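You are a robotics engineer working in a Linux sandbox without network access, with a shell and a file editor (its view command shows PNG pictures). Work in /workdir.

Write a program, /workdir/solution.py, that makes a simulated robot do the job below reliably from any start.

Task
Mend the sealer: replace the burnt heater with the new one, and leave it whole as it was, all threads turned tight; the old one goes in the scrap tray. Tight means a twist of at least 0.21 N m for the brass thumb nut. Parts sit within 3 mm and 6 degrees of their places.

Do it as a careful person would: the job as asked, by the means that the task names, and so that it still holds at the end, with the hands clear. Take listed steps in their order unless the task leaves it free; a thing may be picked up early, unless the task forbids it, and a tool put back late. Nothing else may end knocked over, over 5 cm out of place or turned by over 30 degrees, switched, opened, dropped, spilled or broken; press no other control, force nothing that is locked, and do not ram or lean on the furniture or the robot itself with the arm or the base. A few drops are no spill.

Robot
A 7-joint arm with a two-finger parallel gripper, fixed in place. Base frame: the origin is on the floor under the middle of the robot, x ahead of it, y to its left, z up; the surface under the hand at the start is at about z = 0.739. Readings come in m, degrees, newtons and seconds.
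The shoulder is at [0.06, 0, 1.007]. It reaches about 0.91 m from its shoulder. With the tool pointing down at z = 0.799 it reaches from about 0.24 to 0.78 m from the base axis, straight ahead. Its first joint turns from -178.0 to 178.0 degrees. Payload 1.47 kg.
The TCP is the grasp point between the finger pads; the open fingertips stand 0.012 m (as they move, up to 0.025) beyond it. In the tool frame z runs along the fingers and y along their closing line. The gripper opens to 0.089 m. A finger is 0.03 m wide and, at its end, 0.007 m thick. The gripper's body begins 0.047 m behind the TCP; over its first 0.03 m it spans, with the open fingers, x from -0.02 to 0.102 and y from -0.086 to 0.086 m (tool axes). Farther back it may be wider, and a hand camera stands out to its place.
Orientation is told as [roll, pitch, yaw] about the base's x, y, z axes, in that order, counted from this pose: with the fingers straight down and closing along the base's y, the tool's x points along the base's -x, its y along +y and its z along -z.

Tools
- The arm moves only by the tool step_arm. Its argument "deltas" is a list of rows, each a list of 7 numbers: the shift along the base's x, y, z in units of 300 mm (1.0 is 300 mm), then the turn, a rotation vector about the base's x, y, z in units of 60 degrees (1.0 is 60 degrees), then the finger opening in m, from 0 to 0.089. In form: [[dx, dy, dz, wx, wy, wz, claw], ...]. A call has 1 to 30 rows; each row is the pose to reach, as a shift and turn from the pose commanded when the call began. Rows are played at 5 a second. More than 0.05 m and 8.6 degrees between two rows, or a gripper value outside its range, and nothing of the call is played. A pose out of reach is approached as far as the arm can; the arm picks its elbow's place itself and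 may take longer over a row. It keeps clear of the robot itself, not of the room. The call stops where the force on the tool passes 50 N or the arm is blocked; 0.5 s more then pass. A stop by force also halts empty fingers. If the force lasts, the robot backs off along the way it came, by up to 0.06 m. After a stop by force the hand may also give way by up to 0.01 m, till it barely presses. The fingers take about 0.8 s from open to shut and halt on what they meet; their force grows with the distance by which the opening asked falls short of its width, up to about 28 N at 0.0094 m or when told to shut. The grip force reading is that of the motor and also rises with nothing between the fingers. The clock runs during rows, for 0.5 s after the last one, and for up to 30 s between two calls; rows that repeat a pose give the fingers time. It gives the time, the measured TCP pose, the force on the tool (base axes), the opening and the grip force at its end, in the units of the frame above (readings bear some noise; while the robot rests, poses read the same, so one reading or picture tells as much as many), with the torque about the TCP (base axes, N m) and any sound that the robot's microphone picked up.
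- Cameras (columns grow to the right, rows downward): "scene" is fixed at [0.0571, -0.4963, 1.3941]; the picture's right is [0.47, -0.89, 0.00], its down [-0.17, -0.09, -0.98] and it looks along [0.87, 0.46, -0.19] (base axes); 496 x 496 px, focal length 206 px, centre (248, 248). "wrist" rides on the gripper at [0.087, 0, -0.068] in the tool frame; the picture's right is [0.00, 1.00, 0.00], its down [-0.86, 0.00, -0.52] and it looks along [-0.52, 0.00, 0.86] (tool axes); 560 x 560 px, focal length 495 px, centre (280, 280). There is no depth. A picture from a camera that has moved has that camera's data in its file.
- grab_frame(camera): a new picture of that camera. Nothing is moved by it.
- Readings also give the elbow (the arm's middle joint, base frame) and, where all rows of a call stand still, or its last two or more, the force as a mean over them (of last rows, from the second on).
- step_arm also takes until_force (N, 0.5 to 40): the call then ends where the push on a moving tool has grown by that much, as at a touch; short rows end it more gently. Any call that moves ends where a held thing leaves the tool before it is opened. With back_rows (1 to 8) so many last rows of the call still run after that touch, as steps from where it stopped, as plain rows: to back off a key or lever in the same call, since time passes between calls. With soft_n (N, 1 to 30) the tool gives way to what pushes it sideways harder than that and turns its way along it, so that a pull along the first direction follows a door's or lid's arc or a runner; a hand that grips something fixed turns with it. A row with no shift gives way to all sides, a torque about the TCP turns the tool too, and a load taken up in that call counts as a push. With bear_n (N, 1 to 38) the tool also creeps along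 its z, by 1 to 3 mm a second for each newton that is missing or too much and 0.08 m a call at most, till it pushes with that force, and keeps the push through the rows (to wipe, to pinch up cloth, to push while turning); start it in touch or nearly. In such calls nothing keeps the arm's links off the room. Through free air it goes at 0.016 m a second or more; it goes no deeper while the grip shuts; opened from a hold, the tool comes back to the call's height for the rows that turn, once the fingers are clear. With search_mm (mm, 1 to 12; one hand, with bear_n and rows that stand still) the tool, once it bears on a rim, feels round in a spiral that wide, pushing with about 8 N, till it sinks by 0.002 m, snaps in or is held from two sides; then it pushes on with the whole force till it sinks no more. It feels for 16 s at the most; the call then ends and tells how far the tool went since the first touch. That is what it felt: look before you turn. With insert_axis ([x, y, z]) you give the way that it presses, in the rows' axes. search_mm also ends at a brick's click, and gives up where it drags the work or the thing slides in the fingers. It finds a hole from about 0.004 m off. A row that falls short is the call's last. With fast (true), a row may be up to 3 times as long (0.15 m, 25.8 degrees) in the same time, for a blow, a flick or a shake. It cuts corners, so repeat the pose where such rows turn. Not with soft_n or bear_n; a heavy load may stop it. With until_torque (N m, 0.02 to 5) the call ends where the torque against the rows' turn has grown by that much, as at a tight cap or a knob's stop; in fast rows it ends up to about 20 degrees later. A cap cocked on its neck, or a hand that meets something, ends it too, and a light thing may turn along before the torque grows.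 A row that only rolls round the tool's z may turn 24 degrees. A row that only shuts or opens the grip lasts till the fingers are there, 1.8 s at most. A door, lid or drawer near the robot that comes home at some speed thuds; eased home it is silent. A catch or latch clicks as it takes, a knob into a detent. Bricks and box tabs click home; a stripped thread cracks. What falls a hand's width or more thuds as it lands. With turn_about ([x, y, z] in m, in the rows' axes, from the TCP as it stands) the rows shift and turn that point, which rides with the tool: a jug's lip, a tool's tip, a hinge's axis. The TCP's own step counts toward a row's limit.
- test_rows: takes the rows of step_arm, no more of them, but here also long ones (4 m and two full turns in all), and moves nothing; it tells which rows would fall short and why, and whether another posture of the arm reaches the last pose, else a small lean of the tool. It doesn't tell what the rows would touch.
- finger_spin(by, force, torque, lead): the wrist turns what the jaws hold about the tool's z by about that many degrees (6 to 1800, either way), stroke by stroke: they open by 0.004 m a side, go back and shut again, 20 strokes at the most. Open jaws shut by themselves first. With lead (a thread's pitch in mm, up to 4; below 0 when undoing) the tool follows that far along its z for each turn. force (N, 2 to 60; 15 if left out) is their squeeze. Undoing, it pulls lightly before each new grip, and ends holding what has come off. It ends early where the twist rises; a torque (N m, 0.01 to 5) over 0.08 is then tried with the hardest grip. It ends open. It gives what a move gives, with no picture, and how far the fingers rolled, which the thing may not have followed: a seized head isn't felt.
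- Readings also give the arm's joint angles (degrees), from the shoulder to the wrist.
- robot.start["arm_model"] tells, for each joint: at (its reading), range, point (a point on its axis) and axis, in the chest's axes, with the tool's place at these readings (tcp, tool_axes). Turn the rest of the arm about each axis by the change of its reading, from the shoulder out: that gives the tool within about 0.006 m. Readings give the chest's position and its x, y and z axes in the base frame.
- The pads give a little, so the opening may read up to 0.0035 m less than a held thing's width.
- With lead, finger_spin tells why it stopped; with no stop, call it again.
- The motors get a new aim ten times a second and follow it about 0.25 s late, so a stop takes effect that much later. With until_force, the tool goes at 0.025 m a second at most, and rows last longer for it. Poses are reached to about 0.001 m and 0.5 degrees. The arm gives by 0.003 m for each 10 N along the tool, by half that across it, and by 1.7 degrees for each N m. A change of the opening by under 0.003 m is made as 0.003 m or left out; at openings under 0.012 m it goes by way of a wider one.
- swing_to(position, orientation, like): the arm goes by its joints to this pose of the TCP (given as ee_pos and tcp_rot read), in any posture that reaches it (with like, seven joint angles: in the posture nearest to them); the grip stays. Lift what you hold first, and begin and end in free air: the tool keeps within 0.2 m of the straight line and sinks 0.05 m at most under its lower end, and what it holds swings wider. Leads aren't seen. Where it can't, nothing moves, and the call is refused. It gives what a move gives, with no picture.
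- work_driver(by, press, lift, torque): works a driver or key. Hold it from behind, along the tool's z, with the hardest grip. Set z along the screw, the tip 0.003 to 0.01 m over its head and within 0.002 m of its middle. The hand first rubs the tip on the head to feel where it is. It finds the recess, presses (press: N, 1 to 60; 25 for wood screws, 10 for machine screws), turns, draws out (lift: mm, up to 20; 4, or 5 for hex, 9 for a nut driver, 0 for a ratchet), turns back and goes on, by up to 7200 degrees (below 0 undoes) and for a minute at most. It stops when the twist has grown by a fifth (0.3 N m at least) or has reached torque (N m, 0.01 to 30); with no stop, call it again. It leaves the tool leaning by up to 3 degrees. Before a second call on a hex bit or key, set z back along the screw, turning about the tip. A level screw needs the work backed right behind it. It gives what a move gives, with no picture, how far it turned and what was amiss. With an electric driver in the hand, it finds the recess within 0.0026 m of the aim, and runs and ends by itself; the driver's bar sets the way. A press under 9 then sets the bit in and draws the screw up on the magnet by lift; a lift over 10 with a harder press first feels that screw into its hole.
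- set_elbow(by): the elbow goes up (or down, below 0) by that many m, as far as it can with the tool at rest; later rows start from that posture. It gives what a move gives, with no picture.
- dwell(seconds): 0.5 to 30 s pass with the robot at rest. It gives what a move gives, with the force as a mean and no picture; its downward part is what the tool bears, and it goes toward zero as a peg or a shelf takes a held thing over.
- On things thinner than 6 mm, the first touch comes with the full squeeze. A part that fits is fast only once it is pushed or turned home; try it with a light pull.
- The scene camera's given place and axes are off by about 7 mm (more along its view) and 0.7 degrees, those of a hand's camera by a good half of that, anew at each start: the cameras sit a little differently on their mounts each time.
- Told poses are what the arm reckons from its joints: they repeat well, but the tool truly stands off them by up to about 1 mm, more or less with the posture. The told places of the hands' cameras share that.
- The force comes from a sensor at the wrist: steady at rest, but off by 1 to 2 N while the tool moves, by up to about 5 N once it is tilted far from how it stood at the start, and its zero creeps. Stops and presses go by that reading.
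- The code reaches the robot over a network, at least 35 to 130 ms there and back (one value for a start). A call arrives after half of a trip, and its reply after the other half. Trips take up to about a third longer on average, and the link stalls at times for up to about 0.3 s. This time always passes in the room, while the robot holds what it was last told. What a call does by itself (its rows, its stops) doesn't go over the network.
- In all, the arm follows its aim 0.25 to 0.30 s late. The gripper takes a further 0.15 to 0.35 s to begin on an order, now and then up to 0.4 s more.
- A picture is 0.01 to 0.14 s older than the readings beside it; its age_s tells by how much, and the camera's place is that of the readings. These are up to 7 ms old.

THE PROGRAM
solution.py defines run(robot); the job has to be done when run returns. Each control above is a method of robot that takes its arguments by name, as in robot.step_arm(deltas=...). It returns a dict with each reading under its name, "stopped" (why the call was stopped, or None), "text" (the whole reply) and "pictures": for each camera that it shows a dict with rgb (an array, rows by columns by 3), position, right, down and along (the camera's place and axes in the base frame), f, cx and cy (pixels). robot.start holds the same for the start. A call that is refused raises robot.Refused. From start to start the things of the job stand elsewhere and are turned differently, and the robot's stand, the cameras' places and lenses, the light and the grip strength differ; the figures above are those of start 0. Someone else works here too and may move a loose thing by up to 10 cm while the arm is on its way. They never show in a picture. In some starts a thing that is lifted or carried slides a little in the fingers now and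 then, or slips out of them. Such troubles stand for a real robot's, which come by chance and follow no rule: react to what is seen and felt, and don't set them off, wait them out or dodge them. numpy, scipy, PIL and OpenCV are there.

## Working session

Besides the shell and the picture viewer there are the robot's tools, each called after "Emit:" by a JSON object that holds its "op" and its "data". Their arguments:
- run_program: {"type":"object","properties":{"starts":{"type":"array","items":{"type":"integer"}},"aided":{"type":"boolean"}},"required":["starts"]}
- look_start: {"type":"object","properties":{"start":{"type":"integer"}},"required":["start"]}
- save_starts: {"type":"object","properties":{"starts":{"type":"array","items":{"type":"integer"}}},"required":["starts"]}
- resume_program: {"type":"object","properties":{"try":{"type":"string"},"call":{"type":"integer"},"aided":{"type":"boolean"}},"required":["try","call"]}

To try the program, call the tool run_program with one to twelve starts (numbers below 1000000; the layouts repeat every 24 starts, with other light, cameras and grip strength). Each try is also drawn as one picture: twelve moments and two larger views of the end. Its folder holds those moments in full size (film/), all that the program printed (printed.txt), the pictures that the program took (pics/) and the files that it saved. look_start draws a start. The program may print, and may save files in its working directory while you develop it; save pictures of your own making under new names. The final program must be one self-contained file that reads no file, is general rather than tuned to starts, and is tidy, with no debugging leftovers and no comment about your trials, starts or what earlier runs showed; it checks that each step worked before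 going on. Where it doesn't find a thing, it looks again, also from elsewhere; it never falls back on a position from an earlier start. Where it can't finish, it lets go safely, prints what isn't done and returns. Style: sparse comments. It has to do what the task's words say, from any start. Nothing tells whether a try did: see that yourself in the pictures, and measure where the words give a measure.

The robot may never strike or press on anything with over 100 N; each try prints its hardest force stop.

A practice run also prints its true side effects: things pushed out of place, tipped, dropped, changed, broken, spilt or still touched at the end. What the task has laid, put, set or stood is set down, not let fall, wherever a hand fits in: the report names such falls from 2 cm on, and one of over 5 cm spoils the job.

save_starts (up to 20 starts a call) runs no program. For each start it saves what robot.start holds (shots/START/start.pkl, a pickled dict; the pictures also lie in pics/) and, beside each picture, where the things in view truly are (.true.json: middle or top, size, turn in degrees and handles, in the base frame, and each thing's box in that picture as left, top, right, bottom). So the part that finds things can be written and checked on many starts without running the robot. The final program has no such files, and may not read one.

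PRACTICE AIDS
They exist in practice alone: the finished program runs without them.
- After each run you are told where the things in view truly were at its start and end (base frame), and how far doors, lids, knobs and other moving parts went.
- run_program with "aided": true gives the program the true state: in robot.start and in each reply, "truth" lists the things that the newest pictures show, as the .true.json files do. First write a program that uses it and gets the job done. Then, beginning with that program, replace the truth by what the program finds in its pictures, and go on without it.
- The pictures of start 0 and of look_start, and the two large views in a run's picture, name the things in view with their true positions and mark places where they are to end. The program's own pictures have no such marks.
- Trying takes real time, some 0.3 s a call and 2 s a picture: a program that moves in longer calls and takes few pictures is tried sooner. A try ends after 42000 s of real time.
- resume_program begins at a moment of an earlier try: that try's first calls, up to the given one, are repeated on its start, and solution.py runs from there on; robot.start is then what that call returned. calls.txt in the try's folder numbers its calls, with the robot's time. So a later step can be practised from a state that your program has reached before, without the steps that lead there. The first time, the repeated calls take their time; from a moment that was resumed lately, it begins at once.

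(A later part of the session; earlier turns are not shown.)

Emit:
{"op": "run_program", "data": {"starts": [8,9,13,17,22,104,105,109,113,121,128,96], "aided": true}}

```text
start 8: the program ran to its end; ended at 1461 s after 969 calls; force stops 0; side effects: fin collar0 on the floor; picture: runs/024_start8/film.png
truly, at the start (base frame, m): insulating washer middle [0.264, -0.597, 0.783], turned -143.0 degrees; heater middle [0.238, -0.472, 0.749], turned 96.0 degrees; knurled fin wheel middle [0.264, -0.597, 0.824], turned -143.0 degrees; knurled fin wheel middle [0.209, -0.639, 0.824], turned -143.0 degrees; bronze wheel collar middle [0.264, -0.597, 0.843], turned -143.0 degrees; bearing bridge middle [0.236, -0.618, 0.855], turned -143.0 degrees; brass thumb nut middle [0.316, -0.557, 0.868], turned -143.0 degrees; brass thumb nut middle [0.157, -0.679, 0.868], turned -143.0 degrees; burnt heater middle [0.264, -0.597, 0.799], turned -143.0 degrees; scrap tray top [0.638, -0.551, 0.742], turned -143.0 degrees
truly, at the end (base frame, m): 
DROP right thumb nut set_down at [-129.  -57.] -> {(-89, -222, 9, 180)}
Trying again: -
DROP bridge set_down at [-76. -57.] -> set()
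Trying again: -
DROP collar slide_on at [88. -0.] -> {(426, -603, -723, 90)}
Trying again: -
Trying again: the collar is out of the hand's reach
Trying again: the collar was not found
Trying again: the collar was not found
Trying again: the collar is out of the hand's reach
Trying again: the collar was not found
Trying again: the collar is out of the hand's reach
Stopped because the collar was not found.
Not done: fit the collar; fit the bridge; screw the left thumb nut tight; screw the right thumb nut tight.

start 9: the program ran to its end; ended at 1307 s after 810 calls; force stops 0; side effects: fin wheel0 on the floor; fin nut1 on the floor; fin wheel0 was dropped, not set down; fin nut0 was dropped, not set down; fin bridge was dropped, not set down; picture: runs/024_start9/film.png
truly, at the start (base frame, m): heater middle [0.543, -0.339, 0.757], turned -94.0 degrees; knurled fin wheel middle [0.452, -0.517, 0.831], turned -125.0 degrees; knurled fin wheel middle [0.412, -0.573, 0.831], turned -125.0 degrees; bearing bridge middle [0.432, -0.545, 0.863], turned -125.0 degrees; brass thumb nut middle [0.49, -0.464, 0.875], turned -125.0 degrees; brass thumb nut middle [0.374, -0.627, 0.875], turned -125.0 degrees; scrap tray top [0.795, -0.361, 0.75], turned -125.0 degrees
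truly, at the end (base frame, m): heater middle [0.451, -0.517, 0.807], turned -65.0 degrees; knurled fin wheel middle [0.412, -0.573, 0.831], turned -125.0 degrees; bronze wheel collar middle [0.412, -0.573, 0.851], turned -125.0 degrees; bearing bridge middle [0.341, -0.476, 0.751], turned -120.0 degrees; brass thumb nut middle [0.581, -0.458, 0.753], turned -100.0 degrees; burnt heater middle [0.795, -0.361, 0.761], turned -50.0 degrees; scrap tray top [0.795, -0.361, 0.75], turned -125.0 degrees
DROP left thumb nut set_down at [115. -31.] -> {(157, 70, 7, 0)}
Trying again: -
DROP right thumb nut set_down at [-119.  -29.] -> set()
Trying again: -
Trying again: the right thumb nut was not found
Trying again: the right thumb nut was not found
DROP bridge set_down at [ -0. -52.] -> {(4, -115, 5, 0)}
Trying again: -
DROP collar set_down at [ 33. -10.] -> {(-611, -28, 16, 90)}
Trying again: -
Trying again: the collar was not found
Trying again: a move was stopped (stopped in row 3: the held thing left the tool; the commanded pose is now th
DROP wheel slide_on at [ 55. -19.] -> {(3853, 1491, -706, 90)}
Trying again: -
Trying again: a move was stopped (the arm fell short)
Trying again: a move was stopped (the arm fell short)
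Trying again: a move was stopped (the arm fell short)
Trying again: a move was stopped (the arm fell short)
Trying again: the wheel is not where it was
Trying again: the wheel is not where it was
Stopped because a move was stopped (the arm fell short).
Not done: fit the wheel; fit the collar; fit the bridge; screw the left thumb nut tight; screw the right thumb

start 13: the program ran to its end; ended at 1127 s after 600 calls; force stops 0; side effects: fin heater0 was dropped, not set down; fin nut1 was dropped, not set down; fin bridge was dropped, not set down; picture: runs/024_start13/film.png
truly, at the start (base frame, m): heater middle [0.552, -0.607, 0.756], turned -42.0 degrees; knurled fin wheel middle [0.516, -0.467, 0.831], turned -133.0 degrees; knurled fin wheel middle [0.469, -0.517, 0.831], turned -133.0 degrees; bearing bridge middle [0.492, -0.492, 0.862], turned -133.0 degrees; brass thumb nut middle [0.561, -0.42, 0.875], turned -133.0 degrees; brass thumb nut middle [0.424, -0.565, 0.875], turned -133.0 degrees; scrap tray top [0.669, -0.256, 0.749], turned -33.0 degrees
truly, at the end (base frame, m): knurled fin wheel middle [0.516, -0.467, 0.831], turned -134.0 degrees; knurled fin wheel middle [0.469, -0.517, 0.831], turned -133.0 degrees; bearing bridge middle [0.492, -0.492, 0.862], turned -133.0 degrees; brass thumb nut middle [0.561, -0.42, 0.875], turned -98.0 degrees; brass thumb nut middle [0.424, -0.565, 0.875], turned -138.0 degrees; burnt heater middle [0.668, -0.257, 0.76], turned -132.0 degrees; scrap tray top [0.669, -0.256, 0.749], turned -33.0 degrees
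DROP right thumb nut set_down at [-114.   -7.] -> set()
Trying again: -
DROP new heater slide_on at [26. 18.] -> set()
Trying again: -
DROP collar slide_on at [ 85. -61.] -> set()
Trying again: -
DROP bridge slide_on at [ -0. -37.] -> set()
Trying again: -
Trying again: a move was stopped (stopped in row 14: the held thing left the tool; the commanded pose is now t
The sealer is mended.

start 17: the program ran to its end; ended at 377 s after 219 calls; force stops 0; side effects: none; picture: runs/024_start17/film.png
truly, at the start (base frame, m): insulating washer middle [0.623, -0.283, 0.794], turned -93.0 degrees; insulating washer middle [0.619, -0.351, 0.794], turned -93.0 degrees; heater middle [0.448, -0.215, 0.76], turned 103.0 degrees; heater middle [0.619, -0.351, 0.81], turned -93.0 degrees; knurled fin wheel middle [0.623, -0.283, 0.835], turned -93.0 degrees; knurled fin wheel middle [0.619, -0.351, 0.835], turned -93.0 degrees; bronze wheel collar middle [0.623, -0.283, 0.854], turned -93.0 degrees; bronze wheel collar middle [0.619, -0.351, 0.854], turned -93.0 degrees; bearing bridge middle [0.621, -0.317, 0.866], turned -93.0 degrees; brass thumb nut middle [0.626, -0.217, 0.879], turned -93.0 degrees; brass thumb nut middle [0.615, -0.417, 0.879], turned -93.0 degrees; burnt heater middle [0.623, -0.282, 0.81], turned -93.0 degrees; scrap tray top [0.83, 0.032, 0.753], turned -93.0 degrees
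truly, at the end (base frame, m): heater middle [0.448, -0.215, 0.76], turned 103.0 degrees; knurled fin wheel middle [0.623, -0.283, 0.835], turned -93.0 degrees; knurled fin wheel middle [0.619, -0.351, 0.835], turned -93.0 degrees; bearing bridge middle [0.621, -0.317, 0.866], turned -93.0 degrees; brass thumb nut middle [0.276, -0.875, 0.764], turned -110.0 degrees; brass thumb nut middle [0.615, -0.417, 0.879], turned -93.0 degrees; scrap tray top [0.83, 0.032, 0.753], turned -93.0 degrees
Trying again: a move was stopped (stopped in row 17: the held thing left the tool; the commanded pose is now t
Trying again: the hand cannot get at the left thumb nut
Trying again: the hand cannot get at the left thumb nut
Trying again: the hand cannot get at the left thumb nut
Trying again: the hand cannot get at the left thumb nut
Trying again: the hand cannot get at the left thumb nut
Trying again: the hand cannot get at the left thumb nut
Stopped because the hand cannot get at the left thumb nut.
Not done: take off the left thumb nut; take off the right thumb nut; take off the bridge; take off the collar;

start 22: the program ran to its end; ended at 1345 s after 647 calls; force stops 0; side effects: fin burnt was dropped, not set down; picture: runs/024_start22/film.png
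truly, at the start (base frame, m): insulating washer middle [0.467, -0.525, 0.776], turned -122.0 degrees; insulating washer middle [0.43, -0.584, 0.776], turned -122.0 degrees; heater middle [0.326, -0.532, 0.742], turned 154.0 degrees; heater middle [0.43, -0.584, 0.792], turned -122.0 degrees; knurled fin wheel middle [0.467, -0.525, 0.817], turned -122.0 degrees; knurled fin wheel middle [0.43, -0.584, 0.817], turned -122.0 degrees; bronze wheel collar middle [0.467, -0.525, 0.836], turned -122.0 degrees; bronze wheel collar middle [0.43, -0.584, 0.836], turned -122.0 degrees; bearing bridge middle [0.448, -0.555, 0.848], turned -122.0 degrees; brass thumb nut middle [0.501, -0.47, 0.861], turned -122.0 degrees; brass thumb nut middle [0.396, -0.64, 0.861], turned -122.0 degrees; burnt heater middle [0.467, -0.525, 0.792], turned -122.0 degrees; scrap tray top [0.799, -0.348, 0.735], turned -122.0 degrees
truly, at the end (base frame, m): knurled fin wheel middle [0.466, -0.525, 0.817], turned -122.0 degrees; knurled fin wheel middle [0.43, -0.584, 0.817], turned -122.0 degrees; bearing bridge middle [0.448, -0.555, 0.848], turned -122.0 degrees; brass thumb nut middle [0.501, -0.47, 0.861], turned -87.0 degrees; brass thumb nut middle [0.396, -0.64, 0.861], turned -31.0 degrees; burnt heater middle [0.437, -0.451, 0.759], turned -115.0 degrees; scrap tray top [0.799, -0.348, 0.735], turned -122.0 degrees
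DROP burnt heater set_down at [ 88. -58.] -> {(90, -82, 29, 90)}
Trying again: -
Trying again: a move was stopped (the arm fell short)
Trying again: a move was stopped (the arm fell short)
Trying again: a move was stopped (the arm fell short)
Trying again: a move was stopped (the arm fell short)
Trying again: a move was stopped (the arm fell short)
Trying again: a move was stopped (the arm fell short)
Going on although a move was stopped (the arm fell short).
DROP collar slide_on at [132. -38.] -> {(137, -76, 7, 0)}
Trying again: -
Not done: put the burnt heater in the scrap tray.

start 104: the program ran to its end; ended at 382 s after 222 calls; force stops 0; side effects: none; picture: runs/024_start104/film.png
truly, at the start (base frame, m): heater middle [0.238, -0.472, 0.745], turned 96.0 degrees; knurled fin wheel middle [0.264, -0.597, 0.82], turned -143.0 degrees; knurled fin wheel middle [0.209, -0.639, 0.82], turned -143.0 degrees; bearing bridge middle [0.236, -0.618, 0.851], turned -143.0 degrees; brass thumb nut middle [0.316, -0.557, 0.864], turned -143.0 degrees; brass thumb nut middle [0.157, -0.679, 0.864], turned -143.0 degrees; scrap tray top [0.638, -0.551, 0.738], turned -143.0 degrees
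truly, at the end (base frame, m): heater middle [0.238, -0.472, 0.745], turned 96.0 degrees; knurled fin wheel middle [0.264, -0.597, 0.82], turned -143.0 degrees; knurled fin wheel middle [0.209, -0.639, 0.82], turned -143.0 degrees; bearing bridge middle [0.236, -0.618, 0.851], turned -143.0 degrees; brass thumb nut middle [0.157, -0.679, 0.864], turned -143.0 degrees; scrap tray top [0.642, -0.548, 0.738], turned -144.0 degrees
DROP left thumb nut set_down at [142. -42.] -> set()
Trying again: -
Trying again: the hand cannot get at the left thumb nut
Trying again: the hand cannot get at the left thumb nut
Trying again: the hand cannot get at the left thumb nut
Trying again: the hand cannot get at the left thumb nut
Trying again: the hand cannot get at the left thumb nut
Trying again: the hand cannot get at the left thumb nut
Stopped because the hand cannot get at the left thumb nut.
Not done: take off the left thumb nut; take off the right thumb nut; take off the bridge; take off the collar;

start 105: the program ran to its end; ended at 1240 s after 621 calls; force stops 0; side effects: none; picture: runs/024_start105/film.png
truly, at the start (base frame, m): heater middle [0.543, -0.339, 0.755], turned -94.0 degrees; knurled fin wheel middle [0.452, -0.517, 0.829], turned -125.0 degrees; knurled fin wheel middle [0.412, -0.573, 0.829], turned -125.0 degrees; bearing bridge middle [0.432, -0.545, 0.861], turned -125.0 degrees; brass thumb nut middle [0.49, -0.464, 0.873], turned -125.0 degrees; brass thumb nut middle [0.374, -0.627, 0.873], turned -125.0 degrees; scrap tray top [0.795, -0.361, 0.748], turned -125.0 degrees
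truly, at the end (base frame, m): knurled fin wheel middle [0.452, -0.517, 0.829], turned -125.0 degrees; knurled fin wheel middle [0.412, -0.574, 0.829], turned -125.0 degrees; bearing bridge middle [0.432, -0.545, 0.861], turned -125.0 degrees; brass thumb nut middle [0.49, -0.464, 0.873], turned 43.0 degrees; brass thumb nut middle [0.374, -0.627, 0.873], turned -61.0 degrees; burnt heater middle [0.795, -0.361, 0.759], turned -45.0 degrees; scrap tray top [0.795, -0.361, 0.748], turned -125.0 degrees
DROP left thumb nut set_down at [122. -45.] -> set()
Trying again: -
DROP new heater slide_on at [55. -3.] -> {(72, -85, 11, 0)}
Trying again: -
DROP collar slide_on at [ 71. -44.] -> {(71, -263, 6, 180)}
Trying again: -
DROP bridge slide_on at [  0. -18.] -> {(-1, -160, 5, 180)}
Trying again: -
The sealer is mended.

start 109: the program ran to its end; ended at 687 s after 377 calls; force stops 1, the hardest at 50 N; side effects: none; picture: runs/024_start109/film.png
truly, at the start (base frame, m): heater middle [0.552, -0.607, 0.744], turned -42.0 degrees; knurled fin wheel middle [0.516, -0.467, 0.818], turned -133.0 degrees; knurled fin wheel middle [0.469, -0.517, 0.818], turned -133.0 degrees; bearing bridge middle [0.492, -0.492, 0.85], turned -133.0 degrees; brass thumb nut middle [0.561, -0.42, 0.862], turned -133.0 degrees; brass thumb nut middle [0.424, -0.565, 0.862], turned -133.0 degrees; scrap tray top [0.669, -0.256, 0.737], turned -33.0 degrees
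truly, at the end (base frame, m): knurled fin wheel middle [0.516, -0.467, 0.818], turned -134.0 degrees; knurled fin wheel middle [0.469, -0.517, 0.818], turned -133.0 degrees; bronze wheel collar middle [0.465, -0.441, 0.743], turned -97.0 degrees; bronze wheel collar middle [0.469, -0.517, 0.838], turned -133.0 degrees; bearing bridge middle [0.415, -0.438, 0.738], turned -146.0 degrees; brass thumb nut middle [0.515, -0.295, 0.74], turned 62.0 degrees; brass thumb nut middle [0.297, -0.611, 0.74], turned 62.0 degrees; burnt heater middle [0.67, -0.256, 0.748], turned -131.0 degrees; scrap tray top [0.669, -0.256, 0.737], turned -33.0 degrees; scrap tray middle [0.669, -0.256, 0.748], turned -33.0 degrees
DROP bridge set_down at [ -7. -60.] -> {(-4, -94, 6, 0)}
Trying again: -
DROP collar set_down at [ 37. -61.] -> {(18, -59, 10, 166)}
Trying again: -
Trying again: the new heater slid in the fingers
Trying again: a move was stopped (stopped in row 6: the held thing left the tool; the commanded pose is now th
Trying again: the collar is out of the hand's reach
Trying again: the hand cannot get at the collar
Trying again: the collar is out of the hand's reach
Trying again: the collar was not gripped
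Trying again: the collar is out of the hand's reach
Trying again: the hand cannot get at the collar
Trying again: the collar is out of the hand's reach
Stopped because the hand cannot get at the collar.
Not done: fit the collar; fit the bridge; screw the left thumb nut tight; screw the right thumb nut tight.

start 113: the program ran to its end; ended at 650 s after 415 calls; force stops 0; side effects: fin burnt broken; fin burnt was dropped, not set down; picture: runs/024_start113/film.png
truly, at the start (base frame, m): heater middle [0.448, -0.215, 0.759], turned 103.0 degrees; knurled fin wheel middle [0.623, -0.283, 0.833], turned -93.0 degrees; knurled fin wheel middle [0.619, -0.351, 0.833], turned -93.0 degrees; bearing bridge middle [0.621, -0.317, 0.865], turned -93.0 degrees; scrap tray top [0.83, 0.032, 0.752], turned -93.0 degrees
truly, at the end (base frame, m): heater middle [0.448, -0.215, 0.759], turned 103.0 degrees; knurled fin wheel middle [0.433, -0.086, 0.761], turned -93.0 degrees; knurled fin wheel middle [0.619, -0.351, 0.833], turned -93.0 degrees; bearing bridge middle [0.454, -0.429, 0.753], turned -93.0 degrees; burnt heater middle [-1.033, -2.531, -59.993], turned 82.0 degrees; scrap tray top [0.83, 0.032, 0.752], turned -93.0 degrees
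DROP right thumb nut set_down at [-121.  -41.] -> {(-232, -61, 8, 180)}
Trying again: -
DROP collar set_down at [111.  -0.] -> {(83, -74, 17, 90)}
Trying again: -
DROP burnt heater set_down at [133. -22.] -> {(-2300, -1532, -60740, 96)}
Trying again: -
Trying again: a move was stopped (the arm fell short)
Trying again: it found no way there; nothing moved
Trying again: it found no way there; nothing moved
Trying again: it found no way there; nothing moved
Trying again: it found no way there; nothing moved
Trying again: it found no way there; nothing moved
Going on although it found no way there; nothing moved.
Trying again: it found no way there; nothing moved
Trying again: it found no way there; nothing moved
Trying again: it found no way there; nothing moved
Trying again: it found no way there; nothing moved
Trying again: it found no way there; nothing moved
Trying again: it found no way there; nothing moved
Trying again: it found no way there; nothing moved
Stopped because it found no way there; nothing moved.
Not done: put the burnt heater in the scrap tray; fit the new heater; fit the wheel; fit the collar; fit the b
The hand was not withdrawn: it found no way there; nothing moved

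start 121: the program ran to its end; ended at 1824 s after 1135 calls; force stops 0; side effects: fin nut0 on the floor; picture: runs/024_start121/film.png
truly, at the start (base frame, m): heater middle [0.363, -0.384, 0.752], turned -130.0 degrees; knurled fin wheel middle [0.44, -0.472, 0.826], turned -131.0 degrees; knurled fin wheel middle [0.394, -0.524, 0.826], turned -131.0 degrees; bearing bridge middle [0.417, -0.498, 0.858], turned -131.0 degrees; brass thumb nut middle [0.483, -0.423, 0.87], turned -131.0 degrees; brass thumb nut middle [0.351, -0.573, 0.87], turned -131.0 degrees; scrap tray top [0.798, -0.354, 0.745], turned -131.0 degrees
truly, at the end (base frame, m): knurled fin wheel middle [0.44, -0.472, 0.826], turned -131.0 degrees; knurled fin wheel middle [0.394, -0.524, 0.826], turned -131.0 degrees; bearing bridge middle [0.417, -0.498, 0.858], turned -131.0 degrees; brass thumb nut middle [0.483, -0.423, 0.87], turned -76.0 degrees; burnt heater middle [0.798, -0.354, 0.756], turned -56.0 degrees; scrap tray top [0.798, -0.354, 0.745], turned -131.0 degrees
Trying again: the left thumb nut was not gripped
DROP left thumb nut slide_on at [111. -28.] -> {(-588, -283, -728, 46)}
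Trying again: -
Trying again: the right thumb nut is not where it was
Trying again: the right thumb nut was not found
Trying again: the right thumb nut was not found
Trying again: the right thumb nut was not found
Trying again: the right thumb nut was not found
Trying again: the right thumb nut was not found
Trying again: the right thumb nut was not found
Stopped because the right thumb nut was not found.
Not done: screw the right thumb nut tight.

start 128: the program ran to its end; ended at 1108 s after 677 calls; force stops 0; side effects: fin collar0 on the floor; picture: runs/024_start128/film.png
truly, at the start (base frame, m): heater middle [0.238, -0.472, 0.745], turned 96.0 degrees; knurled fin wheel middle [0.264, -0.597, 0.819], turned -143.0 degrees; knurled fin wheel middle [0.209, -0.639, 0.819], turned -143.0 degrees; bearing bridge middle [0.236, -0.618, 0.851], turned -143.0 degrees; brass thumb nut middle [0.316, -0.557, 0.863], turned -143.0 degrees; brass thumb nut middle [0.157, -0.679, 0.863], turned -143.0 degrees; scrap tray top [0.638, -0.551, 0.738], turned -143.0 degrees
truly, at the end (base frame, m): knurled fin wheel middle [0.264, -0.597, 0.819], turned -143.0 degrees; knurled fin wheel middle [0.209, -0.639, 0.819], turned -143.0 degrees; bronze wheel collar middle [0.272, 0.3, 0.01], turned -49.0 degrees; bronze wheel collar middle [0.209, -0.639, 0.839], turned -143.0 degrees; bearing bridge middle [0.119, -0.431, 0.739], turned -143.0 degrees; brass thumb nut middle [0.334, -0.417, 0.741], turned 72.0 degrees; brass thumb nut middle [0.037, -0.621, 0.741], turned 81.0 degrees; burnt heater middle [0.638, -0.55, 0.749], turned -63.0 degrees; scrap tray top [0.638, -0.551, 0.738], turned -143.0 degrees
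Trying again: the collar was not gripped
DROP collar slide_on at [116.  18.] -> {(510, -1998, -724, 90)}
Trying again: -
Trying again: the collar is out of the hand's reach
Trying again: the collar is out of the hand's reach
Trying again: the collar was not found
Trying again: the collar is out of the hand's reach
Trying again: the collar is out of the hand's reach
Stopped because the collar was not found.
Not done: fit the collar; fit the bridge; screw the left thumb nut tight; screw the right thumb nut tight.

start 96: the program ran to its end; ended at 1284 s after 598 calls; force stops 0; side effects: none; picture: runs/024_start96/film.png
truly, at the start (base frame, m): heater middle [0.598, -0.412, 0.741], turned -92.0 degrees; knurled fin wheel middle [0.438, -0.527, 0.816], turned -122.0 degrees; knurled fin wheel middle [0.402, -0.585, 0.816], turned -122.0 degrees; bearing bridge middle [0.42, -0.556, 0.847], turned -122.0 degrees; brass thumb nut middle [0.473, -0.471, 0.86], turned -122.0 degrees; brass thumb nut middle [0.367, -0.641, 0.86], turned -122.0 degrees; scrap tray top [0.771, -0.35, 0.734], turned -122.0 degrees
truly, at the end (base frame, m): knurled fin wheel middle [0.439, -0.527, 0.816], turned -122.0 degrees; knurled fin wheel middle [0.402, -0.585, 0.816], turned -122.0 degrees; bearing bridge middle [0.42, -0.556, 0.847], turned -122.0 degrees; brass thumb nut middle [0.473, -0.471, 0.86], turned -85.0 degrees; brass thumb nut middle [0.367, -0.641, 0.86], turned -51.0 degrees; burnt heater middle [0.772, -0.351, 0.745], turned 60.0 degrees; scrap tray top [0.771, -0.35, 0.734], turned -122.0 degrees
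DROP collar set_down at [59. -9.] -> {(234, -173, 6, 180)}
Trying again: -
DROP burnt heater set_down at [ 91. -26.] -> {(-17, -164, 17, 12)}
Trying again: -
Trying again: the burnt heater is not where it was
Trying again: the wheel slid in the fingers
DROP collar slide_on at [45. -9.] -> {(172, -177, 6, 0)}
Trying again: -
The sealer is mended.
```

```bash
cd /workdir && cat build.sh && wc -l src/*.py && cat src/a_head.py src/g_job.py
```

```text
#!/bin/sh
# build.sh [final]
cd /workdir
if [ "$1" = final ]; then cat src/[a-y]_*.py > solution.py; else cat src/*.py > solution.py; fi
python3 -c "import ast;ast.parse(open('solution.py').read());exec(open('solution.py').read())"
   88 src/a_head.py
  267 src/b_view.py
  135 src/c_arm.py
  208 src/d_parts.py
  242 src/e_place.py
  402 src/f_hand.py
  197 src/g_job.py
   78 src/z_dev.py
 1617 total
"""Replace the burnt heater of the fin wheel sealer."""
from collections import namedtuple
from itertools import combinations, cycle

import cv2
import numpy as np
from scipy import ndimage
from scipy.optimize import least_squares
from scipy.spatial import cKDTree
from scipy.spatial.transform import Rotation

UP = np.array([0.0, 0.0, 1.0])
DOWN = np.diag([-1.0, 1.0, -1.0])
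OPEN = 0.089
BENCH_GUESS = 0.74

# The sealer, in metres from its middle and above the bench.
STUD_U, SHAFT_U = 0.1, 0.0345
BASE_TOP, BRIDGE_TOP, NUT_TOP, STUD_TOP = 0.04, 0.122, 0.137, 0.139
NUT_RIM, BEARING_RIM = 0.0137, 0.007


class Failure(Exception):
    """A step that could not be done."""


def turn(vector):
    return Rotation.from_rotvec(vector, degrees=True).as_matrix()


def turn_between(start, end):
    return Rotation.from_matrix(end @ start.T).as_rotvec(degrees=True)


def heading(yaw):
    return turn(UP * yaw)[:, 0]


def yaw_of(vector):
    return float(np.degrees(np.arctan2(vector[1], vector[0])))


def wrap(angle, period=360.0):
    return (angle + period / 2) % period - period / 2


def at_height(point, height):
    return np.array([point[0], point[1], height])


def is_near(point, others, distance=0.015):
    return any(np.linalg.norm((point - other)[:2]) < distance for other in others)


def hand_axes(yaw, lean=0.0):
    """Tool axes with the camera facing yaw; lean swings the fingertips to the camera's side."""
    return turn(UP * yaw) @ turn([0.0, lean, 0.0]) @ DOWN


def tip_length(gap):
    """How far the fingertips stand beyond the TCP; they move on an arc."""
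    return np.sqrt(0.055 ** 2 - (gap / 2 - 0.009) ** 2) - 0.03


def circle(radius, count=72):
    """Points and outward normals of a circle in the x-y plane."""
    angles = np.linspace(0, 2 * np.pi, count, endpoint=False)
    normals = np.stack([np.cos(angles), np.sin(angles), 0 * angles], -1)
    return radius * normals, normals


def polygon(corners, spacing):
    """Points and outward normals along a counter-clockwise polygon in the x-y plane."""
    points, normals = [], []
    for a, b in zip(corners, np.roll(corners, -1, 0)):
        length = np.linalg.norm(b - a)
        for t in np.linspace(0, 1, int(length / spacing) + 3)[1:-1]:
            points.append([*(a + t * (b - a)), 0.0])
            normals.append([(b - a)[1] / length, (a - b)[0] / length, 0.0])
    return np.array(points), np.array(normals)


def rectangle(length, width, spacing):
    return polygon(np.array([[1, 1], [-1, 1], [-1, -1], [1, -1]]) * [length / 2, width / 2], spacing)


def lattice(*axes):
    return np.stack(np.meshgrid(*axes, indexing="ij"), -1).reshape(-1, len(axes))


class Repair(Handler):
    """The job's steps; each takes up from whatever state a failed try has left."""

    def __init__(self, robot):
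        super().__init__(robot)
        self.nuts, self.stack = [], []
        self.old = self.new = self.tray = None
        self.asides = cycle((0.0, 0.015, 0.03))

    def prepare(self):
        self.arm.claw, self.arm.mount[:] = OPEN, 0.0
        views = []
        for sweep in SWEEPS:
            views += self.sweep(*sweep)
            self.sealer = sealer = spot_sealer(views, BENCH_GUESS)
            if sealer:
                break
        else:
            raise Failure("the sealer was not found")
        side = self.burnt_side(self.measure_sealer(next(self.asides)))
        self.bench = BenchMap(views, sealer)
        self.leaflet = self.bench.leaflet(sealer.yaw)
        self.fixtures = [sealer_points(sealer), self.leaflet]
        yaw = sealer.yaw + 90 * side
        studs, shafts = (sealer.at(height=top)[2] for top in (STUD_TOP, BRIDGE_TOP))
        self.nuts = [Part(f"{name} thumb nut", NUT, sealer.at(u, 0, NUT_TOP), yaw, studs)
                     for name, u in (("left", STUD_U), ("right", -STUD_U))]
        self.stack = [Part("bridge", BRIDGE, sealer.at(0, 0, BRIDGE_TOP), yaw, studs),
                      Part("collar", COLLAR, sealer.at(side * SHAFT_U, 0, 0.111), yaw, shafts),
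                      Part("wheel", WHEEL, sealer.at(side * SHAFT_U, 0, 0.099), yaw, shafts)]
        self.old = Part("burnt heater", BURNT, sealer.at(side * SHAFT_U, 0, 0.072), yaw, shafts)
        self.new = Part("new heater", HEATER, self.old.seat, yaw, shafts, fitted=False)
        self.tray = Part("scrap tray", TRAY, fitted=False)
        self.parts = self.nuts + self.stack + [self.old, self.new, self.tray]
        for part in (self.new, self.tray):
            if not self.recognise(part, views):
                self.locate(part)

    def burnt_side(self, front):
        reds = []
        for side in (-1, 1):
            wall = circle(0.0275, 36)[0][22:33] + [side * SHAFT_U, 0.0, 0.055]
            reds.append(is_red(front.sample(self.sealer.points(wall))[0]).mean())
        if max(reds) < 0.5 or min(reds) > 0.25:
            raise Failure("the burnt heater could not be told from the sound one")
        return -1 if reds[0] < reds[1] else 1

    def take_stock(self, part):
        if self.hold:
            self.lay_aside()
        if part.lost:
            self.find_again(part)

    def remove(self, part):
        self.take_stock(part)
        if part.fitted and part.kind is NUT:
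            self.unscrew(part)
        elif part.fitted:
            self.lift_off(part)
        if self.hold:
            self.lay_aside()

    def tray_pose(self, pose_for):
        middle = self.tray.place + UP * (TRAY_FLOOR - TRAY.size[2] + BURNT.size[2])
        places = [middle - heading(azimuth(middle)) * nearer for nearer in (0.0, 0.005, 0.009)]
        options = [Option(index / 3 + abs(wrap(yaw - self.old.seat_yaw)) / 400, *pose_for(place, yaw), place, yaw)
                   for index, place in enumerate(places) for yaw in self.tray.yaw + np.arange(0, 360, 10)]
        return self.best_pose(options, BURNT.width + 0.007, self.obstacles(self.old), 0.05)

    def in_tray(self):
        offset = (self.old.place - self.tray.place) @ turn(UP * self.tray.yaw)
        return not self.hold and abs(offset[0]) < 0.032 and abs(offset[1]) < 0.022

    def scrap(self, old):
        self.take_stock(old)
        self.locate(self.tray)
        if self.in_tray():
            return
        poses = {lean: self.tray_pose(lambda place, yaw: grasp_pose(BURNT, place, yaw, lean)) for lean in LEANS}
        costs = {lean: pose.cost + lean / 30 for lean, pose in poses.items() if pose}
        least = min(costs.values(), default=0.0)
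        self.take(old, {lean: cost - least for lean, cost in costs.items() if cost < least + 2})
        best = self.tray_pose(self.hold.pose)
        if best:
            self.go_over(*drawn_into_reach(best.tcp + UP * 0.12, best.axes))
            self.sight(self.tray, 0.008, FAINT)
            best = self.tray_pose(self.hold.pose)
        if not best:
            raise Failure("the hand cannot get at the scrap tray")
        self.go_over(best.tcp + UP * 0.04, best.axes)
        self.check_hold(0.003)
        self.set_down(best, slack=0.007)
        views = self.look_at(self.tray.place, 0.3)
        old.lost = True
        if not (self.recognise(self.tray, views) and self.recognise(old, views) and self.in_tray()):
            raise Failure("the burnt heater was not seen in the tray")

    def check_seated(self, part):
        self.rise(ABOVE_SEALER)
        self.arm.jaws(OPEN)
        part.lost = True
        if not self.sight_on_pin(part, self.arm.look(), (0.0,), FAINT) or not part.seated:
            raise Failure(f"the {part.name} was not seen on its seat")

    def fit(self, part):
        self.take_stock(part)
        if part.seated:
            return
        self.take(part, {lean: lean / 15 for lean in SEAT_LEANS})
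        yaws = part.seat_yaw + np.arange(0, 360, 60 if part.kind is WHEEL else 360)
        yaw = min(yaws, key=lambda yaw: abs(wrap(hand_yaw(self.hold.pose(part.seat, yaw)[1]) - part.seat_yaw)))
        self.slide_on(part, yaw)
        self.let_go(0.014)
        self.check_seated(part)

    def screw_on(self, nut):
        lean, low, high = self.turning_range(nut)
        self.take_stock(nut)
        if nut.fitted and not nut.seated:
            self.remove(nut)
        if nut.fitted:
            self.grip_on_stud(nut, lean, high)
        else:
            self.take(nut, {lean: 0.0})
            self.slide_on(nut, high, THREAD)
            nut.place = nut.place - UP * 0.0006
        self.screw_down(nut, lean, low, high)
        self.let_go(0.014)
        self.check_seated(nut)

    def back_off(self):
        """After a failure: let go of what is fast, note what was lost, and get the hand clear."""
        arm, part = self.arm, self.held
        arm.move()
        if part and not self.still_held():
            part.place, part.lost, self.hold = self.held_place(), True, None
        elif part and part.fitted:
            self.hold = None
        if not self.hold and arm.claw < arm.gap - 0.003:
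            arm.jaws(arm.gap + 0.01)
        if self.sealer:
            top = max(arm.aim[2], self.sealer.origin[2] + (0.08 if self.hold else ABOVE_SEALER))
            arm.move(*drawn_into_reach(at_height(arm.aim, top), arm.aim_axes), step=0.015)
        arm.raise_elbow()

    def attempt(self, step, *parts, tries=8):
        for left in reversed(range(tries)):
            try:
                return step(*parts)
            except (Failure, self.arm.robot.Refused) as trouble:
                self.back_off()
                if not left:
                    raise Failure(str(trouble)) from trouble
                print(f"Trying again: {trouble}")

    def steps(self):
        return ([(f"take off the {part.name}", self.remove, part) for part in self.nuts + self.stack]
                + [("put the burnt heater in the scrap tray", self.scrap, self.old)]
                + [(f"fit the {part.name}", self.fit, part) for part in [self.new] + self.stack[::-1]]
                + [(f"screw the {nut.name} tight", self.screw_on, nut) for nut in self.nuts])

    def withdraw(self):
        arm = self.arm
        if self.hold:
            try:
                self.lay_aside()
            except (Failure, arm.robot.Refused):
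                arm.move(at_height(arm.aim, self.sealer.origin[2]), step=0.004, until_force=4)
                self.hold = None
                self.back_off()
        if self.bench:
            self.stand_clear()


def run(robot):
    job = Repair(robot)
    undone = ["replace the heater"]
    try:
        job.attempt(job.prepare, tries=3)
        undone = [name for name, _, _ in job.steps()]
        for name, step, part in job.steps():
            try:
                job.attempt(step, part)
                undone.remove(name)
            except Failure as trouble:
                if part is not job.old or part.fitted or job.hold:
                    raise
                print(f"Going on although {trouble}.")
    except Failure as trouble:
        print(f"Stopped because {trouble}.")
    print(f"Not done: {'; '.join(undone)}." if undone else "The sealer is mended.")
    try:
        job.withdraw()
    except (Failure, robot.Refused) as trouble:
        print(f"The hand was not withdrawn: {trouble}")
```

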